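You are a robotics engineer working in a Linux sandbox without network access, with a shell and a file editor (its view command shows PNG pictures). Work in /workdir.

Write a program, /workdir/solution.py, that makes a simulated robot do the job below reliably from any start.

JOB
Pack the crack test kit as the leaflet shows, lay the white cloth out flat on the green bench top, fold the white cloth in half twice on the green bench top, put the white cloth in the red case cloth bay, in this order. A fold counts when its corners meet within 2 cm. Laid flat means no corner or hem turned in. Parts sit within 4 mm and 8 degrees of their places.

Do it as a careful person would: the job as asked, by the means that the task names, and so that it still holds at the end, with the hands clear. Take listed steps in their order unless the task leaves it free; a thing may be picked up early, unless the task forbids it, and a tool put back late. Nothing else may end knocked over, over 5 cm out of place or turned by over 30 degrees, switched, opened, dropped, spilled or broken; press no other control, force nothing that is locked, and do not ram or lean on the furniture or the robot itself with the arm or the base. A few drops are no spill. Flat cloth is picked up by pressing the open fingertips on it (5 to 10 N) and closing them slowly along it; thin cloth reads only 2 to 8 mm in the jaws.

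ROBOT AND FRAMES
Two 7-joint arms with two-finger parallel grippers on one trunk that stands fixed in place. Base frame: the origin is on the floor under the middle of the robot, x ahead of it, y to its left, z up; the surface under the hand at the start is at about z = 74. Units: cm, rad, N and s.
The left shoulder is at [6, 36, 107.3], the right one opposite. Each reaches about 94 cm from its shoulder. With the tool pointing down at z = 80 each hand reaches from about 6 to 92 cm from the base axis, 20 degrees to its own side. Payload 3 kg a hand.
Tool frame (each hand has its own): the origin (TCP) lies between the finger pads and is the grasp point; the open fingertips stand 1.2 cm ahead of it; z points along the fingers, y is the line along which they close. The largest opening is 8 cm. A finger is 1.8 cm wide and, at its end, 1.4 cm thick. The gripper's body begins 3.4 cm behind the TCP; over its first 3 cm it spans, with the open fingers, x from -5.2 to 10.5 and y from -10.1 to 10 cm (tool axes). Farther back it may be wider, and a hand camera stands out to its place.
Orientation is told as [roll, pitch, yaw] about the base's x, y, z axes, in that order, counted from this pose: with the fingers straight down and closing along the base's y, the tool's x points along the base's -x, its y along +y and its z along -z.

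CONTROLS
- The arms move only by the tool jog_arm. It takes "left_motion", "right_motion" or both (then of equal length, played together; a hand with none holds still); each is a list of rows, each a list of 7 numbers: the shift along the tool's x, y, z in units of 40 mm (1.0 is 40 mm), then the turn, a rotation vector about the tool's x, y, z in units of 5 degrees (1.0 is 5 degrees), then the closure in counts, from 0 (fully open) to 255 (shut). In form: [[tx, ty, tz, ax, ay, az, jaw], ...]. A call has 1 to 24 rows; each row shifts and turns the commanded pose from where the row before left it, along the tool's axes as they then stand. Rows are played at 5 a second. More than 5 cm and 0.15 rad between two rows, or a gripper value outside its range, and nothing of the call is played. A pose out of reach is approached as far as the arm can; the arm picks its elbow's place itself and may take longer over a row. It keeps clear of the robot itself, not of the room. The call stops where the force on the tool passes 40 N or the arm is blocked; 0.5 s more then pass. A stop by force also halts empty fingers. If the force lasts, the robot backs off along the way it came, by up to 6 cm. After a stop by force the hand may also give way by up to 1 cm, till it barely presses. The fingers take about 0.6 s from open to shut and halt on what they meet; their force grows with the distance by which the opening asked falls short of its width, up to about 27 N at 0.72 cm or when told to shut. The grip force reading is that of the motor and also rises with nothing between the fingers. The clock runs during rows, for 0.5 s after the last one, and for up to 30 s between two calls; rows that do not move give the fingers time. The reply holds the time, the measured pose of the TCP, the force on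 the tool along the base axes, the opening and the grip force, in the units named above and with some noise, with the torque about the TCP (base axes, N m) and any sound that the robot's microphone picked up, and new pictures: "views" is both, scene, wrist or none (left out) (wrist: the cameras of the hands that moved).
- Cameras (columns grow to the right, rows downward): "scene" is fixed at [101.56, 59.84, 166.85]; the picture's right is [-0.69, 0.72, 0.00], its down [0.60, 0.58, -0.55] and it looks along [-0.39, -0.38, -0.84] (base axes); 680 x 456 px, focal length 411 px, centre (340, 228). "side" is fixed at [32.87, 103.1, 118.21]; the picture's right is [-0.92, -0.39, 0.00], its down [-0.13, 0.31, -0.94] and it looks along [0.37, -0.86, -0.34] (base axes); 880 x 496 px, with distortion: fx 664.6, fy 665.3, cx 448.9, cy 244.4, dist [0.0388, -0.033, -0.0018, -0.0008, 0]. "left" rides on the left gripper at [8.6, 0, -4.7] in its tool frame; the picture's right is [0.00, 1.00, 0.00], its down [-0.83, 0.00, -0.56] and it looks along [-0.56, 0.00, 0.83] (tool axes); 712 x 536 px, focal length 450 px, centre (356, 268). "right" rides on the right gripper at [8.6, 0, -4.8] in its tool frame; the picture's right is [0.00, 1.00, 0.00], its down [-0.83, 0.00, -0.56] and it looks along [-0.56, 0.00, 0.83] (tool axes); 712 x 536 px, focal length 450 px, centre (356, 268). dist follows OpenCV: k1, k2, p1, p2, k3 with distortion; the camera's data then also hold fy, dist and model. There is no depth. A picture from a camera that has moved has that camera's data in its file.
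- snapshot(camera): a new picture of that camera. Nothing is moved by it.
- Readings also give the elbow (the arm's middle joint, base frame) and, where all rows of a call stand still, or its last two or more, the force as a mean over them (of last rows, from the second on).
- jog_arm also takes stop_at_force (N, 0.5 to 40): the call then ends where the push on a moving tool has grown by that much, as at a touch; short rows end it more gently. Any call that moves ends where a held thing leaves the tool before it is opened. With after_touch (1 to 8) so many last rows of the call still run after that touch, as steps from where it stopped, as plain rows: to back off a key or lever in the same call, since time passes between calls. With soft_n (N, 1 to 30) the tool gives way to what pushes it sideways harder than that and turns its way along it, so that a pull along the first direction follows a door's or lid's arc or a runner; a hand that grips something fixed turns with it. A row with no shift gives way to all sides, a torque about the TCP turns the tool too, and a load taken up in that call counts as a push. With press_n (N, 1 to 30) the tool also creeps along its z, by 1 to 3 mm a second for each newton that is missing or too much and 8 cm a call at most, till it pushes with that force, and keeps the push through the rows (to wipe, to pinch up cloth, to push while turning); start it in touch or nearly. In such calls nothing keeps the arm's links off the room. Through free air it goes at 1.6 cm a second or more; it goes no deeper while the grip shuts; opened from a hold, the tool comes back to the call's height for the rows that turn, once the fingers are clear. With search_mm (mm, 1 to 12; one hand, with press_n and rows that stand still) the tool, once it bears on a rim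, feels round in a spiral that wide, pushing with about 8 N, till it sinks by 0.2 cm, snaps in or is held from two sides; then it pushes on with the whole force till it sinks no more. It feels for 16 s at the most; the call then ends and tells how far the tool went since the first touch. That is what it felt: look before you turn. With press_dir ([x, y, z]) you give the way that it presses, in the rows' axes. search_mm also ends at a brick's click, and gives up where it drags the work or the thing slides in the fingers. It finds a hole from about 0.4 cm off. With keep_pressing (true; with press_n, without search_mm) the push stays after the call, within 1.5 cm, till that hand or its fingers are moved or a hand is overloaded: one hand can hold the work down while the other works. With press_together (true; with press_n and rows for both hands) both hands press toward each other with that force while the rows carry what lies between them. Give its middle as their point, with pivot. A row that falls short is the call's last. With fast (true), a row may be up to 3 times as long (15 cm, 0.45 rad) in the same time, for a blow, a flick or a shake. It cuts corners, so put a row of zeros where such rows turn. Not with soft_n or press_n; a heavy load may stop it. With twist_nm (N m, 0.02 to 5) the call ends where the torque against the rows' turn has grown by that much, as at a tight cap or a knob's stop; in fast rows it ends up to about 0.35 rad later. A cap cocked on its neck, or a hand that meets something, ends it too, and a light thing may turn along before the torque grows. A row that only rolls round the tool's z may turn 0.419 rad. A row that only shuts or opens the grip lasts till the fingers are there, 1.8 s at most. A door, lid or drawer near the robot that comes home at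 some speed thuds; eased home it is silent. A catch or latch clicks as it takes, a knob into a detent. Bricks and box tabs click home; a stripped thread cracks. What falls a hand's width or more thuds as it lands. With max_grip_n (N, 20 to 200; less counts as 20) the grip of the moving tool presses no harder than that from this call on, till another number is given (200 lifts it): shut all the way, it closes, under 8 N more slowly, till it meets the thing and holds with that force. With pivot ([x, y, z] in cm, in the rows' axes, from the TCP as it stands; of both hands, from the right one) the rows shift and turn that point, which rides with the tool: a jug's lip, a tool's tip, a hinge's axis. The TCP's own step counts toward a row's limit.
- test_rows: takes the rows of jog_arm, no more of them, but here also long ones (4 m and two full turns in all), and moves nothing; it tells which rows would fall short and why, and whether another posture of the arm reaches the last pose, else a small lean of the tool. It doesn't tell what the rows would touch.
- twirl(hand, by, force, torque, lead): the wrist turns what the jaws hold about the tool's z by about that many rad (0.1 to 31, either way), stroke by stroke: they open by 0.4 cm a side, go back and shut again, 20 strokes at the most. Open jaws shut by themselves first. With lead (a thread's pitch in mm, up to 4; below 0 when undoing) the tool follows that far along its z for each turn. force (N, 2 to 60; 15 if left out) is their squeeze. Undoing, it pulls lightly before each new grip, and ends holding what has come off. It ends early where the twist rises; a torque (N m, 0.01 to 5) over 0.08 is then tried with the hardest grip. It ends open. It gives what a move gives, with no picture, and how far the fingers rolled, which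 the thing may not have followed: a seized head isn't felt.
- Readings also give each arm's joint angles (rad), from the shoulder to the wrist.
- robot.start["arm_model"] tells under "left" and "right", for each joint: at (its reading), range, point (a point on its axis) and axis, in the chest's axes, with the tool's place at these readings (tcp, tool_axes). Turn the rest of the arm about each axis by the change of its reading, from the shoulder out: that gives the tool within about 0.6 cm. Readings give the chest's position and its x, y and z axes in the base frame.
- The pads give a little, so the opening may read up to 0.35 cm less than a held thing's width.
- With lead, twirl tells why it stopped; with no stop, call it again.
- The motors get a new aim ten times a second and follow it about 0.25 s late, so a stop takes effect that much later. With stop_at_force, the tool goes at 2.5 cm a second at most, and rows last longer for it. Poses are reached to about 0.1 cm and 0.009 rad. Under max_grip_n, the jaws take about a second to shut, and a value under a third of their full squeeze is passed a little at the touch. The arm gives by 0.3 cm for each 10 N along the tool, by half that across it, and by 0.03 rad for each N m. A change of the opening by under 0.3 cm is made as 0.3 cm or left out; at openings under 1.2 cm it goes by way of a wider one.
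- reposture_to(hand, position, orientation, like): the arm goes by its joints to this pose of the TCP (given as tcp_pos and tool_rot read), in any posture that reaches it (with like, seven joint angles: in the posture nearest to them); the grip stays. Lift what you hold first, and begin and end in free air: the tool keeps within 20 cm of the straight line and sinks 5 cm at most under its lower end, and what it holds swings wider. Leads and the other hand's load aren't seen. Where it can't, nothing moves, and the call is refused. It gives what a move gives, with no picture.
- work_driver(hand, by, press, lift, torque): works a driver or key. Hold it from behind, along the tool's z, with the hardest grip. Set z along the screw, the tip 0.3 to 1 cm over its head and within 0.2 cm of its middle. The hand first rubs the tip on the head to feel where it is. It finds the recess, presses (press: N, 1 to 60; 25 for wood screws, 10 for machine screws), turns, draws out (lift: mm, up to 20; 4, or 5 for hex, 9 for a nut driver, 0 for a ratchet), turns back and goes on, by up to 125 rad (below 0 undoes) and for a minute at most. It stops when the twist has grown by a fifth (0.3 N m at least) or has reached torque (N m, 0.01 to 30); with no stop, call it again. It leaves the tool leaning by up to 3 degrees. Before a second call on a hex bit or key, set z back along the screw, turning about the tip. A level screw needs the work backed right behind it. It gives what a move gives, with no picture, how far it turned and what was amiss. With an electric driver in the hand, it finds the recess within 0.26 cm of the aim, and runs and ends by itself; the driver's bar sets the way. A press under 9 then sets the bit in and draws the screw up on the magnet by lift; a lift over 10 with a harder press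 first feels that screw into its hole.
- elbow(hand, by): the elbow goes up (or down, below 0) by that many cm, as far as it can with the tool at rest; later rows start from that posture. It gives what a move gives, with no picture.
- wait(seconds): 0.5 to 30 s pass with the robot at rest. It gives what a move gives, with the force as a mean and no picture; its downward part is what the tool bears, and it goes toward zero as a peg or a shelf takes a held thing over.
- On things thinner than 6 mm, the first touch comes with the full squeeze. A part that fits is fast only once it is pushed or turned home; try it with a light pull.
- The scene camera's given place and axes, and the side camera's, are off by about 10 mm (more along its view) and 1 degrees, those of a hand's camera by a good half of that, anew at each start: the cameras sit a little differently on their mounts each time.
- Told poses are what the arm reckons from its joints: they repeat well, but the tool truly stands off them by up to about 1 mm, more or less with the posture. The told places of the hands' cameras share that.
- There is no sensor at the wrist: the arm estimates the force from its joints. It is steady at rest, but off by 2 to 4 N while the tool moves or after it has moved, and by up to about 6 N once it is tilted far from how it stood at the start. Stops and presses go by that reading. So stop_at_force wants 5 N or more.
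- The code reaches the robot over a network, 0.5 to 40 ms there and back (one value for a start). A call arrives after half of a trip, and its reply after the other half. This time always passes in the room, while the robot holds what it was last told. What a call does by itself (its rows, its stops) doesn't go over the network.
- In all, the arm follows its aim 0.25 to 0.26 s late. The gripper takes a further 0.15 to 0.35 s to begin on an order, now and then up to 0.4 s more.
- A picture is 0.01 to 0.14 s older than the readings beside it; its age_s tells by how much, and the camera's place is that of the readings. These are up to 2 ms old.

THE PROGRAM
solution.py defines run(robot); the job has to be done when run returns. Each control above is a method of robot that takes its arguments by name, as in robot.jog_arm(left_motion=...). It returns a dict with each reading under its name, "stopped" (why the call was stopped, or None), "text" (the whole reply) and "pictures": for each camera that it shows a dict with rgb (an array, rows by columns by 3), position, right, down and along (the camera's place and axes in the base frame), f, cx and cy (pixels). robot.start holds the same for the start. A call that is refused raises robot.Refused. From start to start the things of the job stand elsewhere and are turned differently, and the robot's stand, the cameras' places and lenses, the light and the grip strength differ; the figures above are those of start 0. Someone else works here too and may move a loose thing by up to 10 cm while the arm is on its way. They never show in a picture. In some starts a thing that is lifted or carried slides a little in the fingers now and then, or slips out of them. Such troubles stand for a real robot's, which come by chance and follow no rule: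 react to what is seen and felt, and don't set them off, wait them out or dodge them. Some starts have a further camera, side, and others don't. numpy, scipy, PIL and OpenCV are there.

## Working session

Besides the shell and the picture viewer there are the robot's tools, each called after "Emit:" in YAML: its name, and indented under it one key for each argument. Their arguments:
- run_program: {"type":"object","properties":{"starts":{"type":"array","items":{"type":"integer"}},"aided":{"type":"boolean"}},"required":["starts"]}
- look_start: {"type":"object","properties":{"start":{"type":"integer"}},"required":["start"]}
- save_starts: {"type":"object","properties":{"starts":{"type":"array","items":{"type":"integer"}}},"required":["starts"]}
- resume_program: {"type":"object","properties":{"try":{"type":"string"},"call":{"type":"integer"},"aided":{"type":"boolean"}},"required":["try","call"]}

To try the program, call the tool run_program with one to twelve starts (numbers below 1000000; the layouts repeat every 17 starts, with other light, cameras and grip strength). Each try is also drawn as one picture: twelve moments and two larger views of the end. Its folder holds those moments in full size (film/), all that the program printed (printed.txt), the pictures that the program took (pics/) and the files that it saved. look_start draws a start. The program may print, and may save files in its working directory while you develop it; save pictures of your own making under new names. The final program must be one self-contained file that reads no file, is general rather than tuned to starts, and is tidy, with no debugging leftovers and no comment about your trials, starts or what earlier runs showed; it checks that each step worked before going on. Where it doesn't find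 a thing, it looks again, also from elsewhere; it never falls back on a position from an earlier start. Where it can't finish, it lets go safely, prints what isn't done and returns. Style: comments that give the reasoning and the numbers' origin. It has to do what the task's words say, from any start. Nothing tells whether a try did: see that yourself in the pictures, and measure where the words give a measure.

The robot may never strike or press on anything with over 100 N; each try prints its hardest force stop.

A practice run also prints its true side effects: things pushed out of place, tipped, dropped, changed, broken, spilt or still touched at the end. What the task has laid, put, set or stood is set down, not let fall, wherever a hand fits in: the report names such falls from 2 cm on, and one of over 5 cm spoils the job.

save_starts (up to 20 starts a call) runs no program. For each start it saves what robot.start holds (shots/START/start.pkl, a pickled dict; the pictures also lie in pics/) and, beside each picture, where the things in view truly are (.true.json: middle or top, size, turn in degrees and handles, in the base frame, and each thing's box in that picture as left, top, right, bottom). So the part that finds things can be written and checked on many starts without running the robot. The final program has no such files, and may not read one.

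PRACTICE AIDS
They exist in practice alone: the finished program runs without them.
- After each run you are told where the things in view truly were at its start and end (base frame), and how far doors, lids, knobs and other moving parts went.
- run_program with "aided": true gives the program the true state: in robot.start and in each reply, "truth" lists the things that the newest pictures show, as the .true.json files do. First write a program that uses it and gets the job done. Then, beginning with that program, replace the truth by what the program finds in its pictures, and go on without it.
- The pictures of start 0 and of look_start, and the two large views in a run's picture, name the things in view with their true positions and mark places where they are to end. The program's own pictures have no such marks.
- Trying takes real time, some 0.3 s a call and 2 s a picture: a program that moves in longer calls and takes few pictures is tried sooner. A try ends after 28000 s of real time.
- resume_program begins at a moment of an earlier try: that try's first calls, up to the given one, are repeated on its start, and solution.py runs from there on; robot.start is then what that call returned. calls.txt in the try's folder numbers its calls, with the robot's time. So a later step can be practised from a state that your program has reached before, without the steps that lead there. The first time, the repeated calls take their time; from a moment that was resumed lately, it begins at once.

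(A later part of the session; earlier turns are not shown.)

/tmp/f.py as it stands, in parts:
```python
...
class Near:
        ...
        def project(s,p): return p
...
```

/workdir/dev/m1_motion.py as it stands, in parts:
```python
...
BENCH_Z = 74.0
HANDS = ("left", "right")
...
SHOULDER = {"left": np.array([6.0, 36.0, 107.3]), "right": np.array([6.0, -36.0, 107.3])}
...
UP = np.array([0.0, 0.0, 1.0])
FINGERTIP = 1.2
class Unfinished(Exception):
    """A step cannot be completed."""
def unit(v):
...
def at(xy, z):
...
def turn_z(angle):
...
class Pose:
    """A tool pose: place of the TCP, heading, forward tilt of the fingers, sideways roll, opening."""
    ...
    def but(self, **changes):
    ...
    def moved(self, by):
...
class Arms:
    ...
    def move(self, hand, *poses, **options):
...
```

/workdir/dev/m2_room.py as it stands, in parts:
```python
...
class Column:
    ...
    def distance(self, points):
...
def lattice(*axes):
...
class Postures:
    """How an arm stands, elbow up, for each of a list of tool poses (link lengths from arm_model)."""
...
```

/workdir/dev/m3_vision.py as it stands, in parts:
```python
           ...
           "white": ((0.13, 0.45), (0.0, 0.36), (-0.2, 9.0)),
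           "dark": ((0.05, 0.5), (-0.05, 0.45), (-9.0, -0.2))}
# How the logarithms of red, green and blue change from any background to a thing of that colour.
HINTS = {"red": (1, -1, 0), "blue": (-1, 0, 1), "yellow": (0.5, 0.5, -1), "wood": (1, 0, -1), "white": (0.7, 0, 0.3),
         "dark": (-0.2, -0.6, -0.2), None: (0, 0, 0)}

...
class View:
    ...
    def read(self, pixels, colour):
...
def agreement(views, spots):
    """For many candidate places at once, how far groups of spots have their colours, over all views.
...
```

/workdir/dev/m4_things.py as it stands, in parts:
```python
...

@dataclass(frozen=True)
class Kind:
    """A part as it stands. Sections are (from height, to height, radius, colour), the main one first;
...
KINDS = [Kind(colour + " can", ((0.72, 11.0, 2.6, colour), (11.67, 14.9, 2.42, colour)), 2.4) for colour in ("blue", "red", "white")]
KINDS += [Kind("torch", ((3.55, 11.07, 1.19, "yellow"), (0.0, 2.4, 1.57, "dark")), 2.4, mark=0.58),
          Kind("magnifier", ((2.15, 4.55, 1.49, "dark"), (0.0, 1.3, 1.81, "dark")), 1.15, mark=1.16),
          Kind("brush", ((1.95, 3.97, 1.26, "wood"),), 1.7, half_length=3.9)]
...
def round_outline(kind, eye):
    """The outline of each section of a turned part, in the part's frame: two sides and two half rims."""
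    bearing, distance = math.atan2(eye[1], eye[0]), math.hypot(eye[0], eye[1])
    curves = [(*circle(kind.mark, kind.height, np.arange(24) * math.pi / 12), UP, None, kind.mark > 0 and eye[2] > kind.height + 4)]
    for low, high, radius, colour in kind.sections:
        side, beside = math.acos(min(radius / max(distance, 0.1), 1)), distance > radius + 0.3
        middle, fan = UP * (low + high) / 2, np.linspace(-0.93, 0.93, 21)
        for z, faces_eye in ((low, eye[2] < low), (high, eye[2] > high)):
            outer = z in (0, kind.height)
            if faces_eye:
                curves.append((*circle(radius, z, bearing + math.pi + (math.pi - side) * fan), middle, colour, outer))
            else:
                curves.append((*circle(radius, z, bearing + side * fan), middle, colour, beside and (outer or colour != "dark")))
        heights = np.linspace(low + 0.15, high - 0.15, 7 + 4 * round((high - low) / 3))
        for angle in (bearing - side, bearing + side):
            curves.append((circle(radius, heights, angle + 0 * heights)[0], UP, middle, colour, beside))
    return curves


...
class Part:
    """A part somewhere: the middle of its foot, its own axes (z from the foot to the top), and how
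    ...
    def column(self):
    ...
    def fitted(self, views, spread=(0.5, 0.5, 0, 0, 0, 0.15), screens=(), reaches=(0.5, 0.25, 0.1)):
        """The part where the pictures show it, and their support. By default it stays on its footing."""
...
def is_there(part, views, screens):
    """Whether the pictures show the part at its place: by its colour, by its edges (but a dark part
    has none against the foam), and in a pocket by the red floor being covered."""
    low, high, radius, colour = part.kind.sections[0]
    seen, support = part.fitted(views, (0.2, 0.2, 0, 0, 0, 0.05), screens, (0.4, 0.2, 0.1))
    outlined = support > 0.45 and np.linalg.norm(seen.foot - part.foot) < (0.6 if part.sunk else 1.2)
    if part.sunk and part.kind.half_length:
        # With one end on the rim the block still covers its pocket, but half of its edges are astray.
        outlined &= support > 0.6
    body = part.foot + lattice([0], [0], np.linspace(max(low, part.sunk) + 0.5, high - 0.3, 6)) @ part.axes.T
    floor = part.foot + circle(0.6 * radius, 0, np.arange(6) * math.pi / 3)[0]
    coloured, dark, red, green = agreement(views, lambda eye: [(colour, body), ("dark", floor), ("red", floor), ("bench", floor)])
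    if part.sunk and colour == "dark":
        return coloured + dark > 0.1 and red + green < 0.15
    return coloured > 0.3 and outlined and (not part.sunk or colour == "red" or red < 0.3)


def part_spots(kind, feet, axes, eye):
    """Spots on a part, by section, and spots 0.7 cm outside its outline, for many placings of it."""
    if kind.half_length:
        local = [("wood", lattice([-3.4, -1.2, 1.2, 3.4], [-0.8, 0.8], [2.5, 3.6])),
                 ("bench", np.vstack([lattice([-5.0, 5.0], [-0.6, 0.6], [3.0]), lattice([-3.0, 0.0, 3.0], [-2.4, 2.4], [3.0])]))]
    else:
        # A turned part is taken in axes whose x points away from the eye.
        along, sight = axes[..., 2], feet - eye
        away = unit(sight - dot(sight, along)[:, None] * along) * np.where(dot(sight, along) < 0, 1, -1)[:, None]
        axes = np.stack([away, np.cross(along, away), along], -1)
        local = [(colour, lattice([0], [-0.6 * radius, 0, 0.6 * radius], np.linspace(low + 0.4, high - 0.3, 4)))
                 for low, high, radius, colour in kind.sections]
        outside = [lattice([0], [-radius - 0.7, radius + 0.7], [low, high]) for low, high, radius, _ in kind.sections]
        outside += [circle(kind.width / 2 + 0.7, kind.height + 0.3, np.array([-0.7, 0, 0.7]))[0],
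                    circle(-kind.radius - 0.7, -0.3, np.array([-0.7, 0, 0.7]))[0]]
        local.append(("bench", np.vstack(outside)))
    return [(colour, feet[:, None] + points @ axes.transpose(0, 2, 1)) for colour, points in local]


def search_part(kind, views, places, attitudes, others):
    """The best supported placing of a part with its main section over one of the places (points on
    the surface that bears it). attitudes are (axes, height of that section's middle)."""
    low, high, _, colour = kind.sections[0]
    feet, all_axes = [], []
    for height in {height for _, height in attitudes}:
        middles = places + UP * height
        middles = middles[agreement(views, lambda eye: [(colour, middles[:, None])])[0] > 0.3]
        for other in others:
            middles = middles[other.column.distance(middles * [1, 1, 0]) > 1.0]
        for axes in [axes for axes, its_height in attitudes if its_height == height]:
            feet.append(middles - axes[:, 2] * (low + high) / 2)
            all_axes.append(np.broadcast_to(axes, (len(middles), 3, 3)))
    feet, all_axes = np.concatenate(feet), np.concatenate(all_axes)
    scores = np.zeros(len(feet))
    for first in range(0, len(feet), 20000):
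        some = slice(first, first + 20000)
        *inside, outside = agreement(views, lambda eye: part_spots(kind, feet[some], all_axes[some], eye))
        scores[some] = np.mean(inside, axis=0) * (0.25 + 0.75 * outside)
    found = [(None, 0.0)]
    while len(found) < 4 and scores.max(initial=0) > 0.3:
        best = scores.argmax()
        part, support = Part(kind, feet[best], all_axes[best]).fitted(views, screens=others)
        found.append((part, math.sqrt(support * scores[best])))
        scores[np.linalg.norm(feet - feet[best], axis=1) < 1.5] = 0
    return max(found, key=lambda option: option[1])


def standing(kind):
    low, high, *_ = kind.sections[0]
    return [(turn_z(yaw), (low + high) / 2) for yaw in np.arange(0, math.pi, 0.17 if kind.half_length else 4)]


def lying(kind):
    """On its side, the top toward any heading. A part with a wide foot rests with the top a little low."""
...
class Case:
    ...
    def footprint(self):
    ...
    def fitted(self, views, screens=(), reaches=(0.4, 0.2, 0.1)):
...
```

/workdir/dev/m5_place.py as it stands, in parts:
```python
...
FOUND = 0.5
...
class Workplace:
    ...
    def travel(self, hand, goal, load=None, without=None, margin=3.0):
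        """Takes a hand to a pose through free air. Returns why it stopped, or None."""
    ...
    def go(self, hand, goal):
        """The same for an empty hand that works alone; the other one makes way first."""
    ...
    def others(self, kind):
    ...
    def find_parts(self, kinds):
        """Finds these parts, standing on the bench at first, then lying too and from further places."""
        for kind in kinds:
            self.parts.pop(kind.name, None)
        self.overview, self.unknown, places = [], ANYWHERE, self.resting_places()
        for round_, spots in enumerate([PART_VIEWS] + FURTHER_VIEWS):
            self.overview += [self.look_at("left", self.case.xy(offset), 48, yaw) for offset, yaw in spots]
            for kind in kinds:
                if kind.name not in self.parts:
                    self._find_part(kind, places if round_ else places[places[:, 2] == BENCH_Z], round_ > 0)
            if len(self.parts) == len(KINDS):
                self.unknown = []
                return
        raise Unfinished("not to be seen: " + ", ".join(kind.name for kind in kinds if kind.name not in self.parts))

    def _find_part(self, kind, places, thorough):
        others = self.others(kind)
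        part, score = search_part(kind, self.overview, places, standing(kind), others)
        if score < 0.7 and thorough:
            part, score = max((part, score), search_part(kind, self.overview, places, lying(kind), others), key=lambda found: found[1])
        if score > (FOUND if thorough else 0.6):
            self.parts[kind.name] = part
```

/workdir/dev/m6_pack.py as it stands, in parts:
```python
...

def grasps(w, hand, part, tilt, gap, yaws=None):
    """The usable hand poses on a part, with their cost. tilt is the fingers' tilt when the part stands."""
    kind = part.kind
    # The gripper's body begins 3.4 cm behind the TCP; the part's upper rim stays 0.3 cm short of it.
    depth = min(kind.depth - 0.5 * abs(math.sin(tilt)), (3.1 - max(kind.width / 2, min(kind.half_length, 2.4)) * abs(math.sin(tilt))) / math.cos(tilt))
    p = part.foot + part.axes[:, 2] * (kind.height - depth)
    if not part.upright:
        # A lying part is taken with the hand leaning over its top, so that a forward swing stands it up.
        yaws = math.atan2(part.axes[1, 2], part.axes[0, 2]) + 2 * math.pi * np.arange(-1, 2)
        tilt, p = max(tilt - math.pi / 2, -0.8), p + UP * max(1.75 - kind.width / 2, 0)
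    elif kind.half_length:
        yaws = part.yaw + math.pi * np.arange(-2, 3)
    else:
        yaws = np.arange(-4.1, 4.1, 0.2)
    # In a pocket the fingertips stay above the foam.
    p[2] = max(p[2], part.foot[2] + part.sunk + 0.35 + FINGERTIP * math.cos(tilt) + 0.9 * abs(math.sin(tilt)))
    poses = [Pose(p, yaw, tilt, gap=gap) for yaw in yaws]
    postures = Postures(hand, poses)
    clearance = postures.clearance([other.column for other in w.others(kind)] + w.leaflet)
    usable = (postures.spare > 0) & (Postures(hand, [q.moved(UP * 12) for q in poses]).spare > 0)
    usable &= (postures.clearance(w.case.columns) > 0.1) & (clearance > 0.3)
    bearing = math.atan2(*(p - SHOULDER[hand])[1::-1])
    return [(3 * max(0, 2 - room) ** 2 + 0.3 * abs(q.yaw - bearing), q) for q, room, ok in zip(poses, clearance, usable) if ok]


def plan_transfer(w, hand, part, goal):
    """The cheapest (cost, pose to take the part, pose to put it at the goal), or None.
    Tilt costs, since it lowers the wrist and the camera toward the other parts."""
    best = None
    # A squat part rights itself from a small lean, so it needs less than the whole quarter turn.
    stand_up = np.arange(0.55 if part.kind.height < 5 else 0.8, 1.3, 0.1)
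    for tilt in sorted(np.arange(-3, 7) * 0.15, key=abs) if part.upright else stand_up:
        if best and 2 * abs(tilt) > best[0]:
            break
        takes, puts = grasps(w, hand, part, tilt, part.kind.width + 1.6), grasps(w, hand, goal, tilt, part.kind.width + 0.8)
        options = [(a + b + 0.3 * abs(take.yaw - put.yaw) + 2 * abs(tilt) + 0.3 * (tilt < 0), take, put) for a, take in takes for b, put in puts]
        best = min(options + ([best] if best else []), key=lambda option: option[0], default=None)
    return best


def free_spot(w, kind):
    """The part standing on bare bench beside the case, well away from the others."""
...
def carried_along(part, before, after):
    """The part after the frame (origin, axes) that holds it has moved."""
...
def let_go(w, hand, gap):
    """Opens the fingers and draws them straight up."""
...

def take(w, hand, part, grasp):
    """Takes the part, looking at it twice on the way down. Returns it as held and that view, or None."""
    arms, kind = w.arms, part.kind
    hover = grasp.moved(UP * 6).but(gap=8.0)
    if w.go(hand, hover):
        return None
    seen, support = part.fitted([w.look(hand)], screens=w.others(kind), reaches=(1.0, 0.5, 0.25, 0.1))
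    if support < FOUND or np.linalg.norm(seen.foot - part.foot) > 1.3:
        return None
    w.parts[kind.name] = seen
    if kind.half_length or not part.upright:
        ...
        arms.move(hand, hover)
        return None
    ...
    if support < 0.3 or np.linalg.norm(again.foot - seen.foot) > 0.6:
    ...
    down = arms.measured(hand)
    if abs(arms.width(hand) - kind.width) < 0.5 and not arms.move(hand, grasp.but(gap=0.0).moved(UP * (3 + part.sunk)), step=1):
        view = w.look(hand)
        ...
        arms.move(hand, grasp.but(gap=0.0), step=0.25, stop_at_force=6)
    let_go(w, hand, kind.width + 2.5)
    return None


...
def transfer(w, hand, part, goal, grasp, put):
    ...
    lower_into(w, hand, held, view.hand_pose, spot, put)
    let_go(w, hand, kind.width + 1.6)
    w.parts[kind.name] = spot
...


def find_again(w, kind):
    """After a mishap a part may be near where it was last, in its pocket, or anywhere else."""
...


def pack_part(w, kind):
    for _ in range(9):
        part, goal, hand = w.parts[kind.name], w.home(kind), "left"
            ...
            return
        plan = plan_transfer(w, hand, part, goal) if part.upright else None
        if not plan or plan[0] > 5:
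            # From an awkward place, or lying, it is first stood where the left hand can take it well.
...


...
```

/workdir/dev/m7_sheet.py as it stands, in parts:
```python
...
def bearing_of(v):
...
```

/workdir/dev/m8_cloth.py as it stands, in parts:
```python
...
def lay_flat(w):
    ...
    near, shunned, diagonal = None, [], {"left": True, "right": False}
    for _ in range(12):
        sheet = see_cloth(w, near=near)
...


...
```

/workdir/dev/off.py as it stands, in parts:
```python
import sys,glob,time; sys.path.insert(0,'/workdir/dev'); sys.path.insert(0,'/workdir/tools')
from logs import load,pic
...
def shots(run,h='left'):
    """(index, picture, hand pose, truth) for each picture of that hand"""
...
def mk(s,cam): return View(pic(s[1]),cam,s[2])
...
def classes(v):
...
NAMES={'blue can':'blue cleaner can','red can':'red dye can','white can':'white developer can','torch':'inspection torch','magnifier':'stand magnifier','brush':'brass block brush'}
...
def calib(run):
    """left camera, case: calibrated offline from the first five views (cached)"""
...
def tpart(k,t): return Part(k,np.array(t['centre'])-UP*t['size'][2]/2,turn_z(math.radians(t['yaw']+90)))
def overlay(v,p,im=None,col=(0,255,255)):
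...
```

View /workdir/view/a.png

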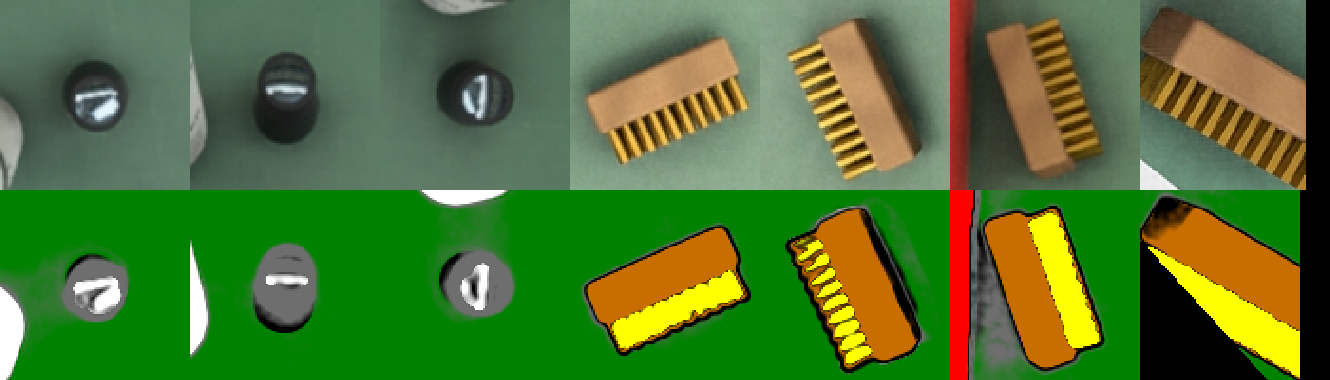

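```bash
cd /workdir
python - <<'E'
import re
def sub(f,a,b,n=1):
    s=open(f).read(); assert s.count(a)>=1,(f,a); open(f,'w').write(s.replace(a,b) if n==0 else s.replace(a,b,n))
f='dev/m3_vision.py'
sub(f,'''           "dark": ((0.05, 0.5), (-0.05, 0.45), (-9.0, -0.2))}''','''           "dark": ((0.05, 0.5), (-0.05, 0.45), (-9.0, -0.2)),
           "glossy": ((0.03, 0.5), (-0.08, 0.45), (-9.0, 0.6))}''')
sub(f,'''"dark": (-0.2, -0.6, -0.2), None''','''"dark": (-0.2, -0.6, -0.2), "glossy": (-0.2, -0.6, -0.2), None''')
f='dev/m4_things.py'
sub(f,'''((2.15, 4.55, 1.49, "dark"), (0.0''','''((2.15, 4.55, 1.49, "glossy"), (0.0''')
sub(f,'''(outer or colour != "dark")''','''(outer or colour not in ("dark", "glossy"))''')
sub(f,'''    if part.sunk and colour == "dark":
        return coloured + dark > 0.1 and red''','''    if part.sunk and colour == "glossy":
        return dark > 0.1 and red''')
sub(f,'''        local = [("wood", lattice([-3.4, -1.2, 1.2, 3.4], [-0.8, 0.8], [2.5, 3.6])),
                 ("bench", np.vstack([lattice([-5.0, 5.0], [-0.6, 0.6], [3.0]), lattice([-3.0, 0.0, 3.0], [-2.4, 2.4], [3.0])]))]
''','''        # Of the brush, the block, the brass tufts unless it stands on them, and spots 1.1 cm off its upright faces.
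        vertical, lengthwise = axes[0, 2], [-3.0, -1.0, 1.0, 3.0]
        beside = [lattice([-5.0, 5.0], [-0.6, 0.6], [3.0]), lattice(lengthwise, [-2.4, 2.4], [3.0]), lattice(lengthwise, [0], [5.1])]
        local = [("wood", lattice([-3.4, -1.2, 1.2, 3.4], [-0.8, 0.8], [2.5, 3.6]))]
        local += [("yellow", lattice(lengthwise, [-0.6, 0.6], [0.4, 1.0]))] if vertical[2] < 0.5 else []
        outside = [spots for spots, up in zip(beside, vertical) if abs(up) < 0.5]
''')
sub(f,'''        local.append(("bench", np.vstack(outside)))
''','''    local.append((kind.sections[0][3], np.vstack(outside)))
''')
sub(f,'''np.mean(inside, axis=0) * (0.25 + 0.75 * outside)''','''np.mean(inside, axis=0) * (1 - 0.85 * outside)''')
sub(f,'''def search_part(kind, views, places, attitudes, others):
    """The best supported placing of a part with its main section over one of the places (points on
    the surface that bears it). attitudes are (axes, height of that section's middle)."""
    low, high, _, colour = kind.sections[0]
    feet, all_axes = [], []
    for height in {height for _, height in attitudes}:
        middles = places + UP * height
        middles = middles[agreement(views, lambda eye: [(colour, middles[:, None])])[0] > 0.3]
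        for other in others:
            middles = middles[other.column.distance(middles * [1, 1, 0]) > 1.0]
        for axes in [axes for axes, its_height in attitudes if its_height == height]:
            feet.append(middles - axes[:, 2] * (low + high) / 2)
            all_axes.append(np.broadcast_to(axes, (len(middles), 3, 3)))
    feet, all_axes = np.concatenate(feet), np.concatenate(all_axes)
''','''def search_part(kind, views, places, attitude, others):
    """The best supported placing of a part, in that attitude and turned any way, with its main section
    over one of the places (points on the surface that bears it)."""
    (low, high, _, colour), (resting, height, period) = kind.sections[0], attitude
    middles = places + UP * height
    middles = middles[agreement(views, lambda eye: [(colour, middles[:, None])])[0] > 0.3]
    for other in others:
        middles = middles[other.column.distance(middles * [1, 1, 0]) > 1.0]
    all_axes = np.repeat([turn_z(yaw) @ resting for yaw in np.arange(0, period, 0.15)], len(middles), axis=0)
    feet = np.resize(middles, (len(all_axes), 3)) - all_axes[:, :, 2] * (low + high) / 2
''')
s=open(f).read(); a=s.index('def standing(kind)'); b=s.index('@dataclass(frozen=True)\nclass Case')
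s=s[:a]+'''def attitudes(kind):
    """The ways in which a part can rest, standing first: its axes, the height of its main section's
    middle, and the turn after which it looks the same again."""
    low, high, radius, _ = kind.sections[0]
    # A part with a wide foot lies with its top a little low.
    sag = 0.0 if kind.radius - kind.width / 2 < 0.25 else math.atan2(kind.radius - kind.width / 2, kind.height - kind.sections[1][1])
    ways = [((0, 0, 0), (low + high) / 2, math.pi if kind.half_length else 0.1),
            ((-math.pi / 2 - sag, 0, 0), (kind.radius + radius) / 2, 2 * math.pi)]
    if kind.half_length:
        ways += [((0, math.pi / 2, 0), kind.half_length, 2 * math.pi), ((math.pi, 0, 0), (high - low) / 2, math.pi)]
    return [(Rotation.from_rotvec(turn).as_matrix(), height, period) for turn, height, period in ways]


'''+s[b:]
open(f,'w').write(s)
f='dev/m5_place.py'
sub(f,'''        others = self.others(kind)
        part, score = search_part(kind, self.overview, places, standing(kind), others)
        if score < 0.7 and thorough:
            part, score = max((part, score), search_part(kind, self.overview, places, lying(kind), others), key=lambda found: found[1])
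        if score > (FOUND if thorough else 0.6):
            self.parts[kind.name] = part''','''        best = None, 0.0
        for attitude in attitudes(kind):
            if best[1] < 0.8:
                best = max(best, search_part(kind, self.overview, places, attitude, self.others(kind)), key=lambda found: found[1])
        if best[1] > (FOUND if thorough else 0.65):
            self.parts[kind.name] = best[0]''')
sub(f,'''"""Finds these parts, standing on the bench at first, then lying too and from further places."""''','''"""Finds these parts, on the bench at first, then in the case too and from further places."""''')
E
cat > /tmp/o.py <<'E'
exec(open('/workdir/dev/off.py').read())
def places(case):
    xy = case.middle + lattice(np.arange(-22, 41, 0.4), np.arange(-70, 36, 0.4)); p = np.c_[xy, np.full(len(xy), BENCH_Z)]
    return p[case.footprint.distance(p) >= 0]
for run,idx in (('054_start52',(180,182,186)),('054_start66',(156,158,160))):
    cam,case,rc=calib(run); S={s[0]:s for s in shots(run)}; js=[j for j in S if j<=idx[-1]][-3:]; V=[mk(S[j],cam) for j in js]
    for a in attitudes(KINDS[5]):
        t=time.time(); p,s=search_part(KINDS[5],V,places(case),a,[]); print(run,js,p and (p.foot,p.axes[:,2]),round(s,2),round(time.time()-t,1))
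for d in sorted(glob.glob('/workdir/runs/054_start*')+glob.glob('/workdir/runs/047_start*')):
    run=d.split('/')[-1]; cam,case,rc=calib(run); S=shots(run); V=[mk(s,cam) for s in S[6:9]]; T={}
    for s in S[:9]: T.update(s[3])
    out=[]; found=[]
    for k in KINDS:
        p,s=search_part(k,V,places(case),attitudes(k)[0],found)
        if p: found.append(p)
        out.append('%.2f/%.1f'%(s,np.linalg.norm(p.foot[:2]-T[NAMES[k.name]]['centre'][:2]) if p else -1))
    print(run,*out)
E
time python /tmp/o.py
```

```text
054_start52 [180, 182, 186] (array([45.63, -7.62, 74.  ]), array([0., 0., 1.])) 0.64 0.5
054_start52 [180, 182, 186] (array([42.94, -8.98, 75.26]), array([0.9 , 0.44, 0.  ])) 0.81 0.5
054_start52 [180, 182, 186] (array([42.9 , -8.03, 77.9 ]), array([0.57, 0.82, 0.  ])) 0.5 0.4
054_start52 [180, 182, 186] (array([44.74, -8.25, 77.97]), array([ 0.,  0., -1.])) 0.56 0.3
054_start66 [156, 158, 160] (array([61.71, 20.5 , 74.  ]), array([0., 0., 1.])) 0.63 0.4
054_start66 [156, 158, 160] (array([62.86, 18.05, 75.26]), array([-0.36,  0.93,  0.  ])) 0.85 0.5
054_start66 [156, 158, 160] (array([61.32, 17.3 , 77.9 ]), array([-0.62,  0.78,  0.  ])) 0.47 0.3
054_start66 [156, 158, 160] (array([61.85, 20.71, 77.97]), array([ 0., -0., -1.])) 0.55 0.3
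047_start34 0.92/0.1 0.97/0.0 1.00/0.1 0.83/0.1 0.92/0.0 0.98/0.1
047_start35 0.94/0.1 0.97/0.1 0.95/0.1 0.57/0.2 0.63/0.5 0.92/0.1
047_start37 0.91/0.1 0.96/0.1 0.98/0.1 0.82/0.1 0.52/32.2 0.97/0.1
047_start38 0.85/0.1 0.94/0.1 0.99/0.0 0.87/0.1 0.72/0.2 0.98/0.1
047_start39 0.93/0.1 0.96/0.1 0.93/0.1 0.63/0.1 0.82/0.1 0.98/0.1
047_start42 0.92/0.2 0.98/0.2 0.93/0.2 0.72/0.2 0.90/0.2 0.95/0.2
047_start44 0.94/0.1 0.97/0.2 0.98/0.2 0.51/0.4 0.75/0.2 1.00/0.1
047_start45 0.93/0.0 0.95/0.1 0.96/0.1 0.80/0.1 0.86/0.1 0.90/0.1
047_start46 0.93/0.0 0.94/0.0 0.98/0.1 0.71/0.5 0.62/0.5 0.99/0.0
047_start48 0.94/0.2 0.97/0.1 0.99/0.1 0.61/0.1 0.65/0.8 0.94/0.2
047_start49 0.94/0.2 0.91/0.1 0.99/0.1 0.53/0.6 0.39/44.5 0.98/0.1
047_start50 0.95/0.0 0.94/0.1 0.96/0.2 0.77/0.1 0.88/0.1 0.96/0.2
054_start51 0.91/0.2 0.97/0.1 1.00/0.2 0.70/0.5 0.94/0.1 0.99/0.1
054_start52 0.94/0.2 0.96/0.1 0.93/0.2 0.57/0.1 0.87/0.2 0.93/0.1
054_start53 0.94/0.3 0.96/0.2 0.96/0.2 0.62/0.7 0.63/0.2 0.94/0.2
054_start54 0.94/0.1 0.94/0.2 0.99/0.2 0.62/0.6 0.57/0.4 0.97/0.2
054_start55 0.90/0.1 0.94/0.1 0.98/0.1 0.81/0.1 0.70/0.1 0.98/0.1
054_start56 0.93/0.0 0.97/0.1 0.94/0.2 0.72/0.1 0.90/0.0 0.97/0.1
054_start59 0.74/0.2 0.96/0.1 0.87/0.1 0.66/0.1 0.85/0.1 0.93/0.1
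054_start61 0.93/0.1 0.97/0.1 1.00/0.1 0.53/0.4 0.70/0.1 1.00/0.1
054_start62 0.95/0.1 0.95/0.1 0.96/0.0 0.65/0.3 0.78/0.2 0.93/0.1
054_start65 0.95/0.1 0.82/0.1 0.99/0.2 0.67/0.2 0.65/0.1 0.91/0.1
054_start66 0.93/0.1 0.98/0.0 1.00/0.1 0.62/0.4 0.75/0.1 0.98/0.1
054_start67 0.92/0.2 0.95/0.2 0.98/0.3 0.55/0.6 0.87/0.2 0.96/0.2
real	1m59.481s
user	2m1.752s
sys	0m1.910s
```

```bash
cd /workdir && cat > tools/ed.py <<'E'
def sub(f,a,b,n=1):
    f=f if '/' in f else __import__('glob').glob('/workdir/dev/%s*.py'%f)[0]
    s=open(f).read(); assert s.count(a)>=1,(f,a); open(f,'w').write(s.replace(a,b) if n==0 else s.replace(a,b,n))
def between(f,a,b,new):
    f=f if '/' in f else __import__('glob').glob('/workdir/dev/%s*.py'%f)[0]
    s=open(f).read(); i=s.index(a); j=s.index(b,i) if b else len(s); open(f,'w').write(s[:i]+new+s[j:])
E
python - <<'E'
import sys; sys.path.insert(0,'/workdir/tools')
from ed import *
sub('m4','''    local.append((kind.sections[0][3], np.vstack(outside)))
''','''    local += [(colour, np.vstack(outside)) for colour in grounds(kind)]
''')
sub('m4','''def part_spots(kind''','''def grounds(kind):
    """The colours of bench, case and foam, as far as the part stands out from them."""
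    return [colour for colour in ("bench", "red", "dark") if all(colour != section[3] for section in kind.sections)]


def part_spots(kind''')
sub('m4','''        *inside, outside = agreement(views, lambda eye: part_spots(kind, feet[some], all_axes[some], eye))
        scores[some] = np.mean(inside, axis=0) * (1 - 0.85 * outside)''','''        inside, outside = np.split(agreement(views, lambda eye: part_spots(kind, feet[some], all_axes[some], eye)), [-len(grounds(kind))])
        scores[some] = inside.mean(0) * (0.25 + 0.75 * np.minimum(outside.sum(0), 1))''')
E
time python /tmp/o.py
```

```text
054_start52 [180, 182, 186] (array([45.63, -7.62, 74.  ]), array([0., 0., 1.])) 0.58 1.0
054_start52 [180, 182, 186] (array([42.94, -8.98, 75.26]), array([0.9 , 0.44, 0.  ])) 0.81 0.6
054_start52 [180, 182, 186] (array([41.96, -6.88, 77.9 ]), array([0.87, 0.5 , 0.  ])) 0.48 0.5
054_start52 [180, 182, 186] (array([44.74, -8.25, 77.97]), array([ 0.,  0., -1.])) 0.5 0.3
054_start66 [156, 158, 160] (array([61.71, 20.5 , 74.  ]), array([0., 0., 1.])) 0.58 0.7
054_start66 [156, 158, 160] (array([62.87, 18.06, 75.26]), array([-0.37,  0.93,  0.  ])) 0.85 0.5
054_start66 [156, 158, 160] (array([61.32, 17.3 , 77.9 ]), array([-0.62,  0.78,  0.  ])) 0.52 0.4
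054_start66 [156, 158, 160] (array([61.92, 20.73, 77.97]), array([ 0., -0., -1.])) 0.53 0.3
047_start34 0.86/0.1 0.98/0.0 1.00/0.1 0.83/0.1 0.96/0.0 0.98/0.1
047_start35 0.94/0.1 0.97/0.1 0.96/0.1 0.56/0.2 0.72/0.5 0.92/0.1
047_start37 0.91/0.1 0.97/0.1 0.98/0.1 0.82/0.1 0.69/0.4 0.97/0.1
047_start38 0.84/0.2 0.96/0.1 0.96/0.0 0.87/0.1 0.86/0.2 0.98/0.1
047_start39 0.92/0.1 0.95/0.1 0.89/0.1 0.66/0.1 0.95/0.1 0.97/0.1
047_start42 0.92/0.2 0.99/0.2 0.93/0.2 0.72/0.2 0.93/0.2 0.93/0.2
047_start44 0.94/0.1 0.94/0.2 0.98/0.2 0.70/0.2 0.89/0.2 0.99/0.1
047_start45 0.93/0.0 0.92/0.1 0.96/0.1 0.77/0.1 0.93/0.1 0.88/0.1
047_start46 0.94/0.1 0.95/0.0 0.98/0.1 0.68/0.5 0.67/0.3 0.99/0.0
047_start48 0.94/0.2 0.95/0.1 0.99/0.1 0.51/0.3 0.74/0.8 0.94/0.2
047_start49 0.94/0.2 0.96/0.1 0.98/0.1 0.55/0.4 0.75/0.6 0.98/0.1
047_start50 0.93/0.0 0.97/0.1 0.88/0.2 0.76/0.1 0.96/0.1 0.96/0.2
054_start51 0.83/0.2 0.97/0.1 1.00/0.2 0.69/0.5 0.96/0.1 0.99/0.1
054_start52 0.94/0.2 0.96/0.1 0.86/0.3 0.56/0.1 0.95/0.2 0.93/0.1
054_start53 0.94/0.3 0.97/0.2 0.97/0.2 0.60/0.7 0.65/0.4 0.93/0.2
054_start54 0.94/0.1 0.94/0.2 0.99/0.2 0.61/0.6 0.67/0.4 0.97/0.2
054_start55 0.90/0.0 0.97/0.1 0.98/0.1 0.81/0.1 0.73/0.1 0.98/0.1
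054_start56 0.93/0.0 0.97/0.1 0.95/0.2 0.66/0.1 0.96/0.0 0.97/0.1
054_start59 0.90/0.1 0.96/0.1 0.87/0.1 0.66/0.1 0.93/0.1 0.93/0.1
054_start61 0.93/0.1 0.96/0.0 0.86/0.1 0.52/0.3 0.88/0.1 1.00/0.1
054_start62 0.95/0.1 0.90/0.1 0.97/0.1 0.61/0.3 0.67/0.9 0.93/0.1
054_start65 0.95/0.1 0.91/0.1 0.99/0.2 0.67/0.2 0.65/0.6 0.90/0.1
054_start66 0.93/0.1 0.98/0.0 0.99/0.1 0.61/0.4 0.70/0.5 0.98/0.1
054_start67 0.93/0.1 0.92/0.2 0.98/0.2 0.75/0.2 0.95/0.2 0.96/0.2
real	1m39.985s
user	1m38.681s
sys	0m0.937s
```

```bash
cd /workdir && grep -h "search_part.*torch" runs/054_start*/notes.txt | cut -c1-90 | awk '{printf "%s ", $NF}'; cat > /tmp/o2.py <<'E'
exec(open('/workdir/dev/off.py').read())
exec(open('/tmp/o.py').read().split('for run,idx')[0].split('\n',1)[1])
ims=[]
for run,ki in (('054_start53',3),('054_start61',3),('054_start62',4)):
    cam,case,rc=calib(run); S=shots(run); V=[mk(s,cam) for s in S[6:9]]; T={}
    for s in S[:9]: T.update(s[3])
    k=KINDS[ki]; p,s=search_part(k,V,places(case),attitudes(k)[0],[]); tp=tpart(k,T[NAMES[k.name]]); print(run,p.foot,tp.foot,s,p.fitted(V)[1],tp.fitted(V)[0].foot,tp.fitted(V)[1])
    row=[]
    for v in V:
        u=v.project(tp.foot+UP*k.height/2).astype(int)
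        for im in (overlay(v,p,col=(0,0,255)),classes(v)):
            row.append(cv2.resize(np.pad(im,((60,60),(60,60),(0,0)))[u[1]+15:u[1]+105,u[0]+15:u[0]+105],None,fx=2.3,fy=2.3))
    ims.append(np.hstack(row))
cv2.imwrite('/workdir/view/a.png',np.vstack(ims))
E
python /tmp/o2.py
```

```text
0.69) 0.56) 0.72) 0.60) 0.81) 0.61) 0.80) 0.81) 0.66) 0.66) 0.41) 0.61) 0.24) 0.61) 0.67) 0.61) 0.75) 054_start53 [70.93  8.75 74.  ] [71.4  9.2 74. ] 0.5951341270200318 0.9918032786885246 [71.33  8.96 74.  ] 0.9890710382513661
054_start61 [46.15  5.66 74.  ] [45.9  5.9 74. ] 0.516118634370118 0.965675057208238 [45.85  5.88 74.  ] 0.9588100686498856
054_start62 [ 54.92 -12.31  74.  ] [ 54.1 -12.1  74. ] 0.6723775691489147 0.5783132530120482 [ 54.27 -12.22  74.  ] 0.9076305220883534
```

View /workdir/view/a.png

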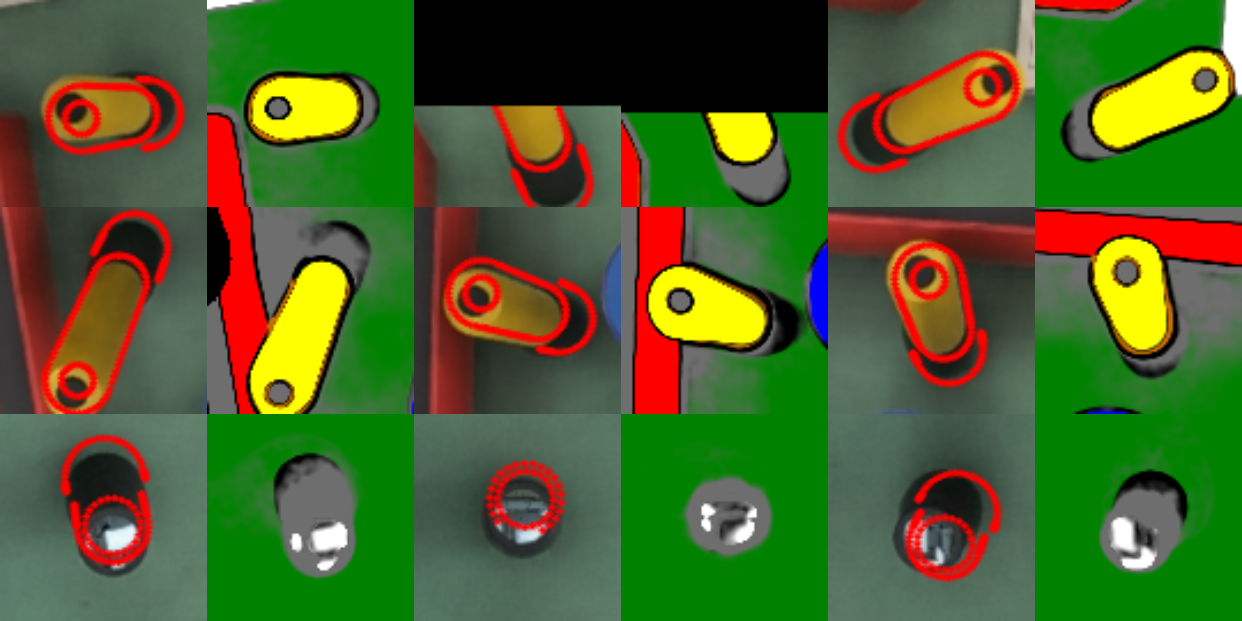

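```bash
cd /workdir && python - <<'E'
import sys; sys.path.insert(0,'/workdir/tools')
from ed import *
sub('m4','''inside.mean(0) * (0.25''','''(inside[0] + inside.mean(0)) / 2 * (0.25''')
between('m4','''    while len(found) < 4 and''','''    return max(found''','''    while len(found) < 7 and scores.max(initial=0) > 0.3 and found[-1][1] < 0.8:
        best = scores.argmax()
        part, support = Part(kind, feet[best], all_axes[best]).fitted(views, screens=others, reaches=(0.8, 0.5, 0.35, 0.2, 0.1))
        found.append((part, math.sqrt(support * scores[best])))
        scores[np.linalg.norm(feet - feet[best], axis=1) < 0.7] = 0
''')
# brush righting
sub('m6','''def take(w, hand, part, grasp):''','''def take(w, hand, part, grasp):''')
sub('m6','''    arms, kind = w.arms, part.kind
    hover = grasp.moved(UP * 6).but(gap=8.0)''','''    arms, kind, width = w.arms, part.kind, grasp.gap - ROOM
    hover = grasp.moved(UP * 6).but(gap=8.0)''')
sub('m6','''abs(arms.width(hand) - kind.width) < 0.5''','''abs(arms.width(hand) - width) < 0.5''')
sub('m6','''    let_go(w, hand, kind.width + 2.5)''','''    let_go(w, hand, width + 2.5)''')
sub('m6','''grasps(w, hand, part, tilt, part.kind.width + 1.6)''','''grasps(w, hand, part, tilt, part.kind.width + ROOM)''')
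sub('m6','''    let_go(w, hand, kind.width + 1.6)''','''    let_go(w, hand, kind.width + ROOM)''')
sub('m6','''def grasps(w, hand, part, tilt, gap, yaws=None):''','''# How much wider than a part the fingers open to come down over it.
ROOM = 1.6


def rated(w, hand, kind, poses):
    """Those of the poses on a part that the arm can take up and rise from, each with its cost."""
    postures = Postures(hand, poses)
    clearance = postures.clearance([other.column for other in w.others(kind)] + w.leaflet)
    usable = (postures.spare > 0) & (Postures(hand, [q.moved(UP * 12) for q in poses]).spare > 0)
    usable &= (postures.clearance(w.case.columns) > 0.1) & (clearance > 0.3)
    return [(3 * max(0, 2 - room) ** 2 + 0.3 * abs(q.yaw - bearing_of(q.p - SHOULDER[hand])), q)
            for q, room, ok in zip(poses, clearance, usable) if ok]


def grasps(w, hand, part, tilt, gap):''')
between('m6','''    poses = [Pose(p, yaw, tilt, gap=gap) for yaw in yaws]''','''def plan_transfer''','''    return rated(w, hand, kind, [Pose(p, yaw, tilt, gap=gap) for yaw in yaws])


''')
sub('m6','''def find_again(w, kind):''','''def plan_quarter_turn(w, brush, spot):
    """A fallen brush is too long to be taken by its ends, so it is righted by quarter turns about the pads'
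    axis, the hand swinging from an eighth one way to an eighth the other: it is stood on its end, then laid
    on its bristles. It is held 1.9 cm off its middle, for the camera to clear the bench at the forward tilt.
    Returns the cheapest (cost, hand, pose to take it, pose to put it over the spot, the brush there), or None."""
    kind, (length, _, top) = brush.kind, brush.axes.T
    if abs(length[2]) > 0.7:
        ways, tilt, height = [(-top, UP)], math.pi / 4, kind.height - 1.0
    else:
        ways, tilt, height = [(length, length), (-length, -length)], -math.pi / 4, kind.half_length + 1.9
    on_side, options = abs(brush.axes[2, 1]) > 0.7, []
    middle, width = (brush.foot + top * kind.height / 2, kind.height) if on_side else (brush.foot + top * (kind.height - 1.0), kind.width)
    # At such a tilt the fingertips' corners are 1.5 cm below the TCP.
    middle[2] += max(0.0, 1.75 - (kind.radius if on_side else 1.0)) * (tilt < 0)
    for hand in HANDS:
        takes = [Pose(middle + 1.9 * off, bearing_of(ahead) + turns * 2 * math.pi, tilt, gap=width + ROOM) for ahead, off in ways for turns in (-1, 0, 1)]
        puts = [Pose(at(spot, BENCH_Z + height), yaw, -tilt, gap=width + ROOM) for yaw in np.arange(-3.0, 3.1, 0.3)]
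        for a, take in rated(w, hand, kind, takes):
            options += [(a + b + 0.3 * abs(take.yaw - put.yaw), hand, take, put, carried_along(brush, (take.p, take.axes), (put.p, put.axes)))
                        for b, put in rated(w, hand, kind, puts)]
    feasible = (option for option in sorted(options, key=lambda option: option[0]) if option[-1].upright or plan_quarter_turn(w, option[-1], spot))
    return next(feasible, None)


def turn_brush(w, brush):
    """Gives the fallen brush a quarter turn, or, where no hand can, slides it clear under the fingertips."""
    arms, kind, spot = w.arms, brush.kind, free_spot(w, brush.kind).foot
    plan = plan_quarter_turn(w, brush, spot[:2])
    if plan:
        _, hand, grasp, put, turned = plan
        if take(w, hand, brush, grasp):
            w.travel(hand, put.moved(UP * 3).but(gap=0.0), (brush.balls - grasp.p) @ grasp.axes, without=kind.name, margin=4.0)
            arms.move(hand, put.moved(-UP * 0.3).but(gap=0.0), step=0.25, stop_at_force=6)
            let_go(w, hand, put.gap + 1)
            w.parts[kind.name] = turned
        return
    top = at(brush.column.middle, brush.column.top + FINGERTIP)
    options = [(cost, hand, pose) for hand in HANDS for cost, pose in rated(w, hand, kind, [Pose(top, yaw, gap=0.0) for yaw in np.arange(-3.0, 3.1, 0.2)])]
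    if not options:
        raise Unfinished("no hand can get at the fallen brush")
    _, hand, pose = min(options, key=lambda option: option[0])
    if not w.go(hand, pose.moved(UP * 2)):
        arms.move(hand, pose.moved(-UP), step=0.25, stop_at_force=6)
        arms.move(hand, arms.aim[hand].moved(at(7 * unit((spot - top)[:2]), 0)), step=0.7, press_n=6)
        arms.move(hand, arms.aim[hand].moved(UP * 6))


def find_again(w, kind):''')
sub('m6','''        plan = plan_transfer(w, hand, part, goal) if part.upright else None
''','''        if kind.half_length and not part.upright:
            turn_brush(w, part)
            find_again(w, kind)
            continue
        plan = plan_transfer(w, hand, part, goal) if part.upright else None
''')
sub('m6','for _ in range(9):','for _ in range(12):')
E
cat dev/o5.py; time python /tmp/o.py | cut -c1-120
```

```text
exec(open('/workdir/dev/off.py').read())
import json
def fake(s):
    T={}
    for c in ('scene','left','right'):
        j=json.load(open(f'/workdir/shots/{s}/pics/000_{c}.true.json'))
        for t in (j if isinstance(j,list) else j.get('things',j)): T[t['name']]=t
    w=Workplace.__new__(Workplace); c=np.array(T['red case']['centre'][:2]); w.case=Case(c,0.); w.unknown=[]; w.near_edge=c[0]-21.3
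    w.pockets=dict(zip(('white can','red can','blue can'),Case.CAN_POCKETS),**Case.SMALL_POCKETS)
    m=np.array(T['test kit leaflet']['centre'][:2]) if 'test kit leaflet' in T else c+[30,-3]
    w.leaflet=[Column(m+[k*1.35,0],74+(k+1)*5.3,(9.65-k*1.35,21)) for k in range(5)]
    w.parts={k.name:Part(k,at(T[NAMES[k.name]]['centre'],74),turn_z(wrap(math.radians(T[NAMES[k.name]]['yaw']+90),math.pi))) for k in KINDS}
    return w,T
if __name__=='__main__':
  for s in range(17):
    w,T=fake(s); txt=''
    for k in KINDS:
        p=plan_transfer(w,'left',w.parts[k.name],w.home(k)); txt+=' | %.1f t%.2f d%.1f'%(p[0],p[1].tilt,74+k.height-p[1].p[2]) if p else ' | NONE'
        if not p or p[0]>5:
            spot=Part(k,at(w.case.xy((-2,-30)),74),np.eye(3)); txt+=str([(lambda q:q and round(q[0],1))(plan_transfer(w,h,w.parts[k.name],spot)) for h in HANDS])
        w.parts[k.name]=w.home(k)
    print(s,txt)
  w,T=fake(2)
  for k in KINDS:
    w.parts[k.name]=w.home(k)
  for k in KINDS[2:5]:
    txt=''
    for ax,h in lying(k)[::6]:
        p=Part(k,at(w.case.xy((0,-30)),74+h)-ax[:,2]*sum(k.sections[0][:2])/2,ax); spot=Part(k,at(w.case.xy((-2,-32)),74),np.eye(3))
        txt+=' '+'/'.join((lambda q:'%.1f'%q[0] if q else '-')(plan_transfer(w,h,p,spot)) for h in HANDS)
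    print(k.name,txt)
054_start52 [180, 182, 186] (array([45.36, -7.82, 74.  ]), array([0., 0., 1.])) 0.66 1.3
054_start52 [180, 182, 186] (array([42.94, -8.98, 75.26]), array([0.9 , 0.44, 0.  ])) 0.83 0.4
054_start52 [180, 182, 186] (array([42.84, -8.01, 77.9 ]), array([0.59, 0.81, 0.  ])) 0.53 1.2
054_start52 [180, 182, 186] (array([45.36, -7.78, 77.97]), array([ 0.,  0., -1.])) 0.66 0.9
054_start66 [156, 158, 160] (array([61.91, 20.36, 74.  ]), array([0., 0., 1.])) 0.6 1.4
054_start66 [156, 158, 160] (array([62.87, 18.06, 75.26]), array([-0.37,  0.93,  0.  ])) 0.85 0.4
054_start66 [156, 158, 160] (array([61.62, 17.33, 77.9 ]), array([-0.7 ,  0.71,  0.  ])) 0.5 1.3
054_start66 [156, 158, 160] (array([61.92, 20.72, 77.97]), array([ 0., -0., -1.])) 0.66 1.2
047_start34 0.83/0.1 0.97/0.0 1.00/0.1 0.91/0.1 0.98/0.0 0.98/0.1
047_start35 0.92/0.1 0.96/0.1 0.96/0.1 0.85/0.1 0.95/0.1 0.93/0.1
047_start37 0.92/0.1 0.95/0.1 0.98/0.1 0.90/0.1 0.86/0.1 0.97/0.1
047_start38 0.82/0.2 0.96/0.2 0.99/0.0 0.92/0.1 0.88/0.1 0.98/0.1
047_start39 0.91/0.1 0.94/0.1 0.95/0.1 0.77/0.1 0.95/0.1 0.97/0.1
047_start42 0.91/0.2 0.99/0.2 0.93/0.2 0.81/0.2 0.97/0.2 0.92/0.2
047_start44 0.93/0.1 0.92/0.2 0.99/0.2 0.80/0.2 0.91/0.2 1.00/0.1
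047_start45 0.93/0.0 0.92/0.1 0.96/0.1 0.85/0.1 0.94/0.1 0.88/0.1
047_start46 0.94/0.0 0.95/0.0 0.98/0.1 0.94/0.1 0.88/0.0 0.99/0.0
047_start48 0.93/0.2 0.94/0.1 0.98/0.1 0.81/0.1 0.92/0.2 0.95/0.2
047_start49 0.93/0.2 0.95/0.1 0.99/0.1 0.84/0.1 0.83/0.1 0.97/0.1
047_start50 0.92/0.0 0.96/0.1 0.99/0.2 0.84/0.1 0.96/0.1 0.96/0.2
054_start51 0.81/0.2 0.97/0.1 1.00/0.2 0.91/0.2 0.97/0.1 0.99/0.1
054_start52 0.93/0.2 0.94/0.1 0.96/0.2 0.82/0.1 0.96/0.2 0.93/0.1
054_start53 0.94/0.3 0.96/0.3 0.96/0.2 0.90/0.2 0.84/0.2 0.93/0.2
054_start54 0.94/0.1 0.96/0.2 0.98/0.2 0.91/0.2 0.87/0.2 0.96/0.2
054_start55 0.90/0.0 0.96/0.1 0.99/0.1 0.91/0.1 0.87/0.1 0.98/0.1
054_start56 0.93/0.0 0.96/0.1 0.98/0.1 0.78/0.1 0.97/0.1 0.98/0.1
054_start59 0.90/0.1 0.95/0.1 0.84/0.1 0.77/0.1 0.94/0.1 0.93/0.1
054_start61 0.93/0.1 0.94/0.0 1.00/0.1 0.79/0.1 0.89/0.1 1.00/0.1
054_start62 0.95/0.1 0.88/0.1 0.97/0.1 0.82/0.2 0.90/0.2 0.94/0.1
054_start65 0.93/0.1 0.89/0.1 0.99/0.2 0.80/0.2 0.78/0.1 0.91/0.1
054_start66 0.93/0.1 0.97/0.0 1.00/0.1 0.88/0.0 0.89/0.1 0.98/0.1
054_start67 0.92/0.1 0.95/0.2 0.98/0.2 0.84/0.2 0.95/0.2 0.96/0.3
real	1m31.924s
user	1m30.906s
sys	0m1.194s
```

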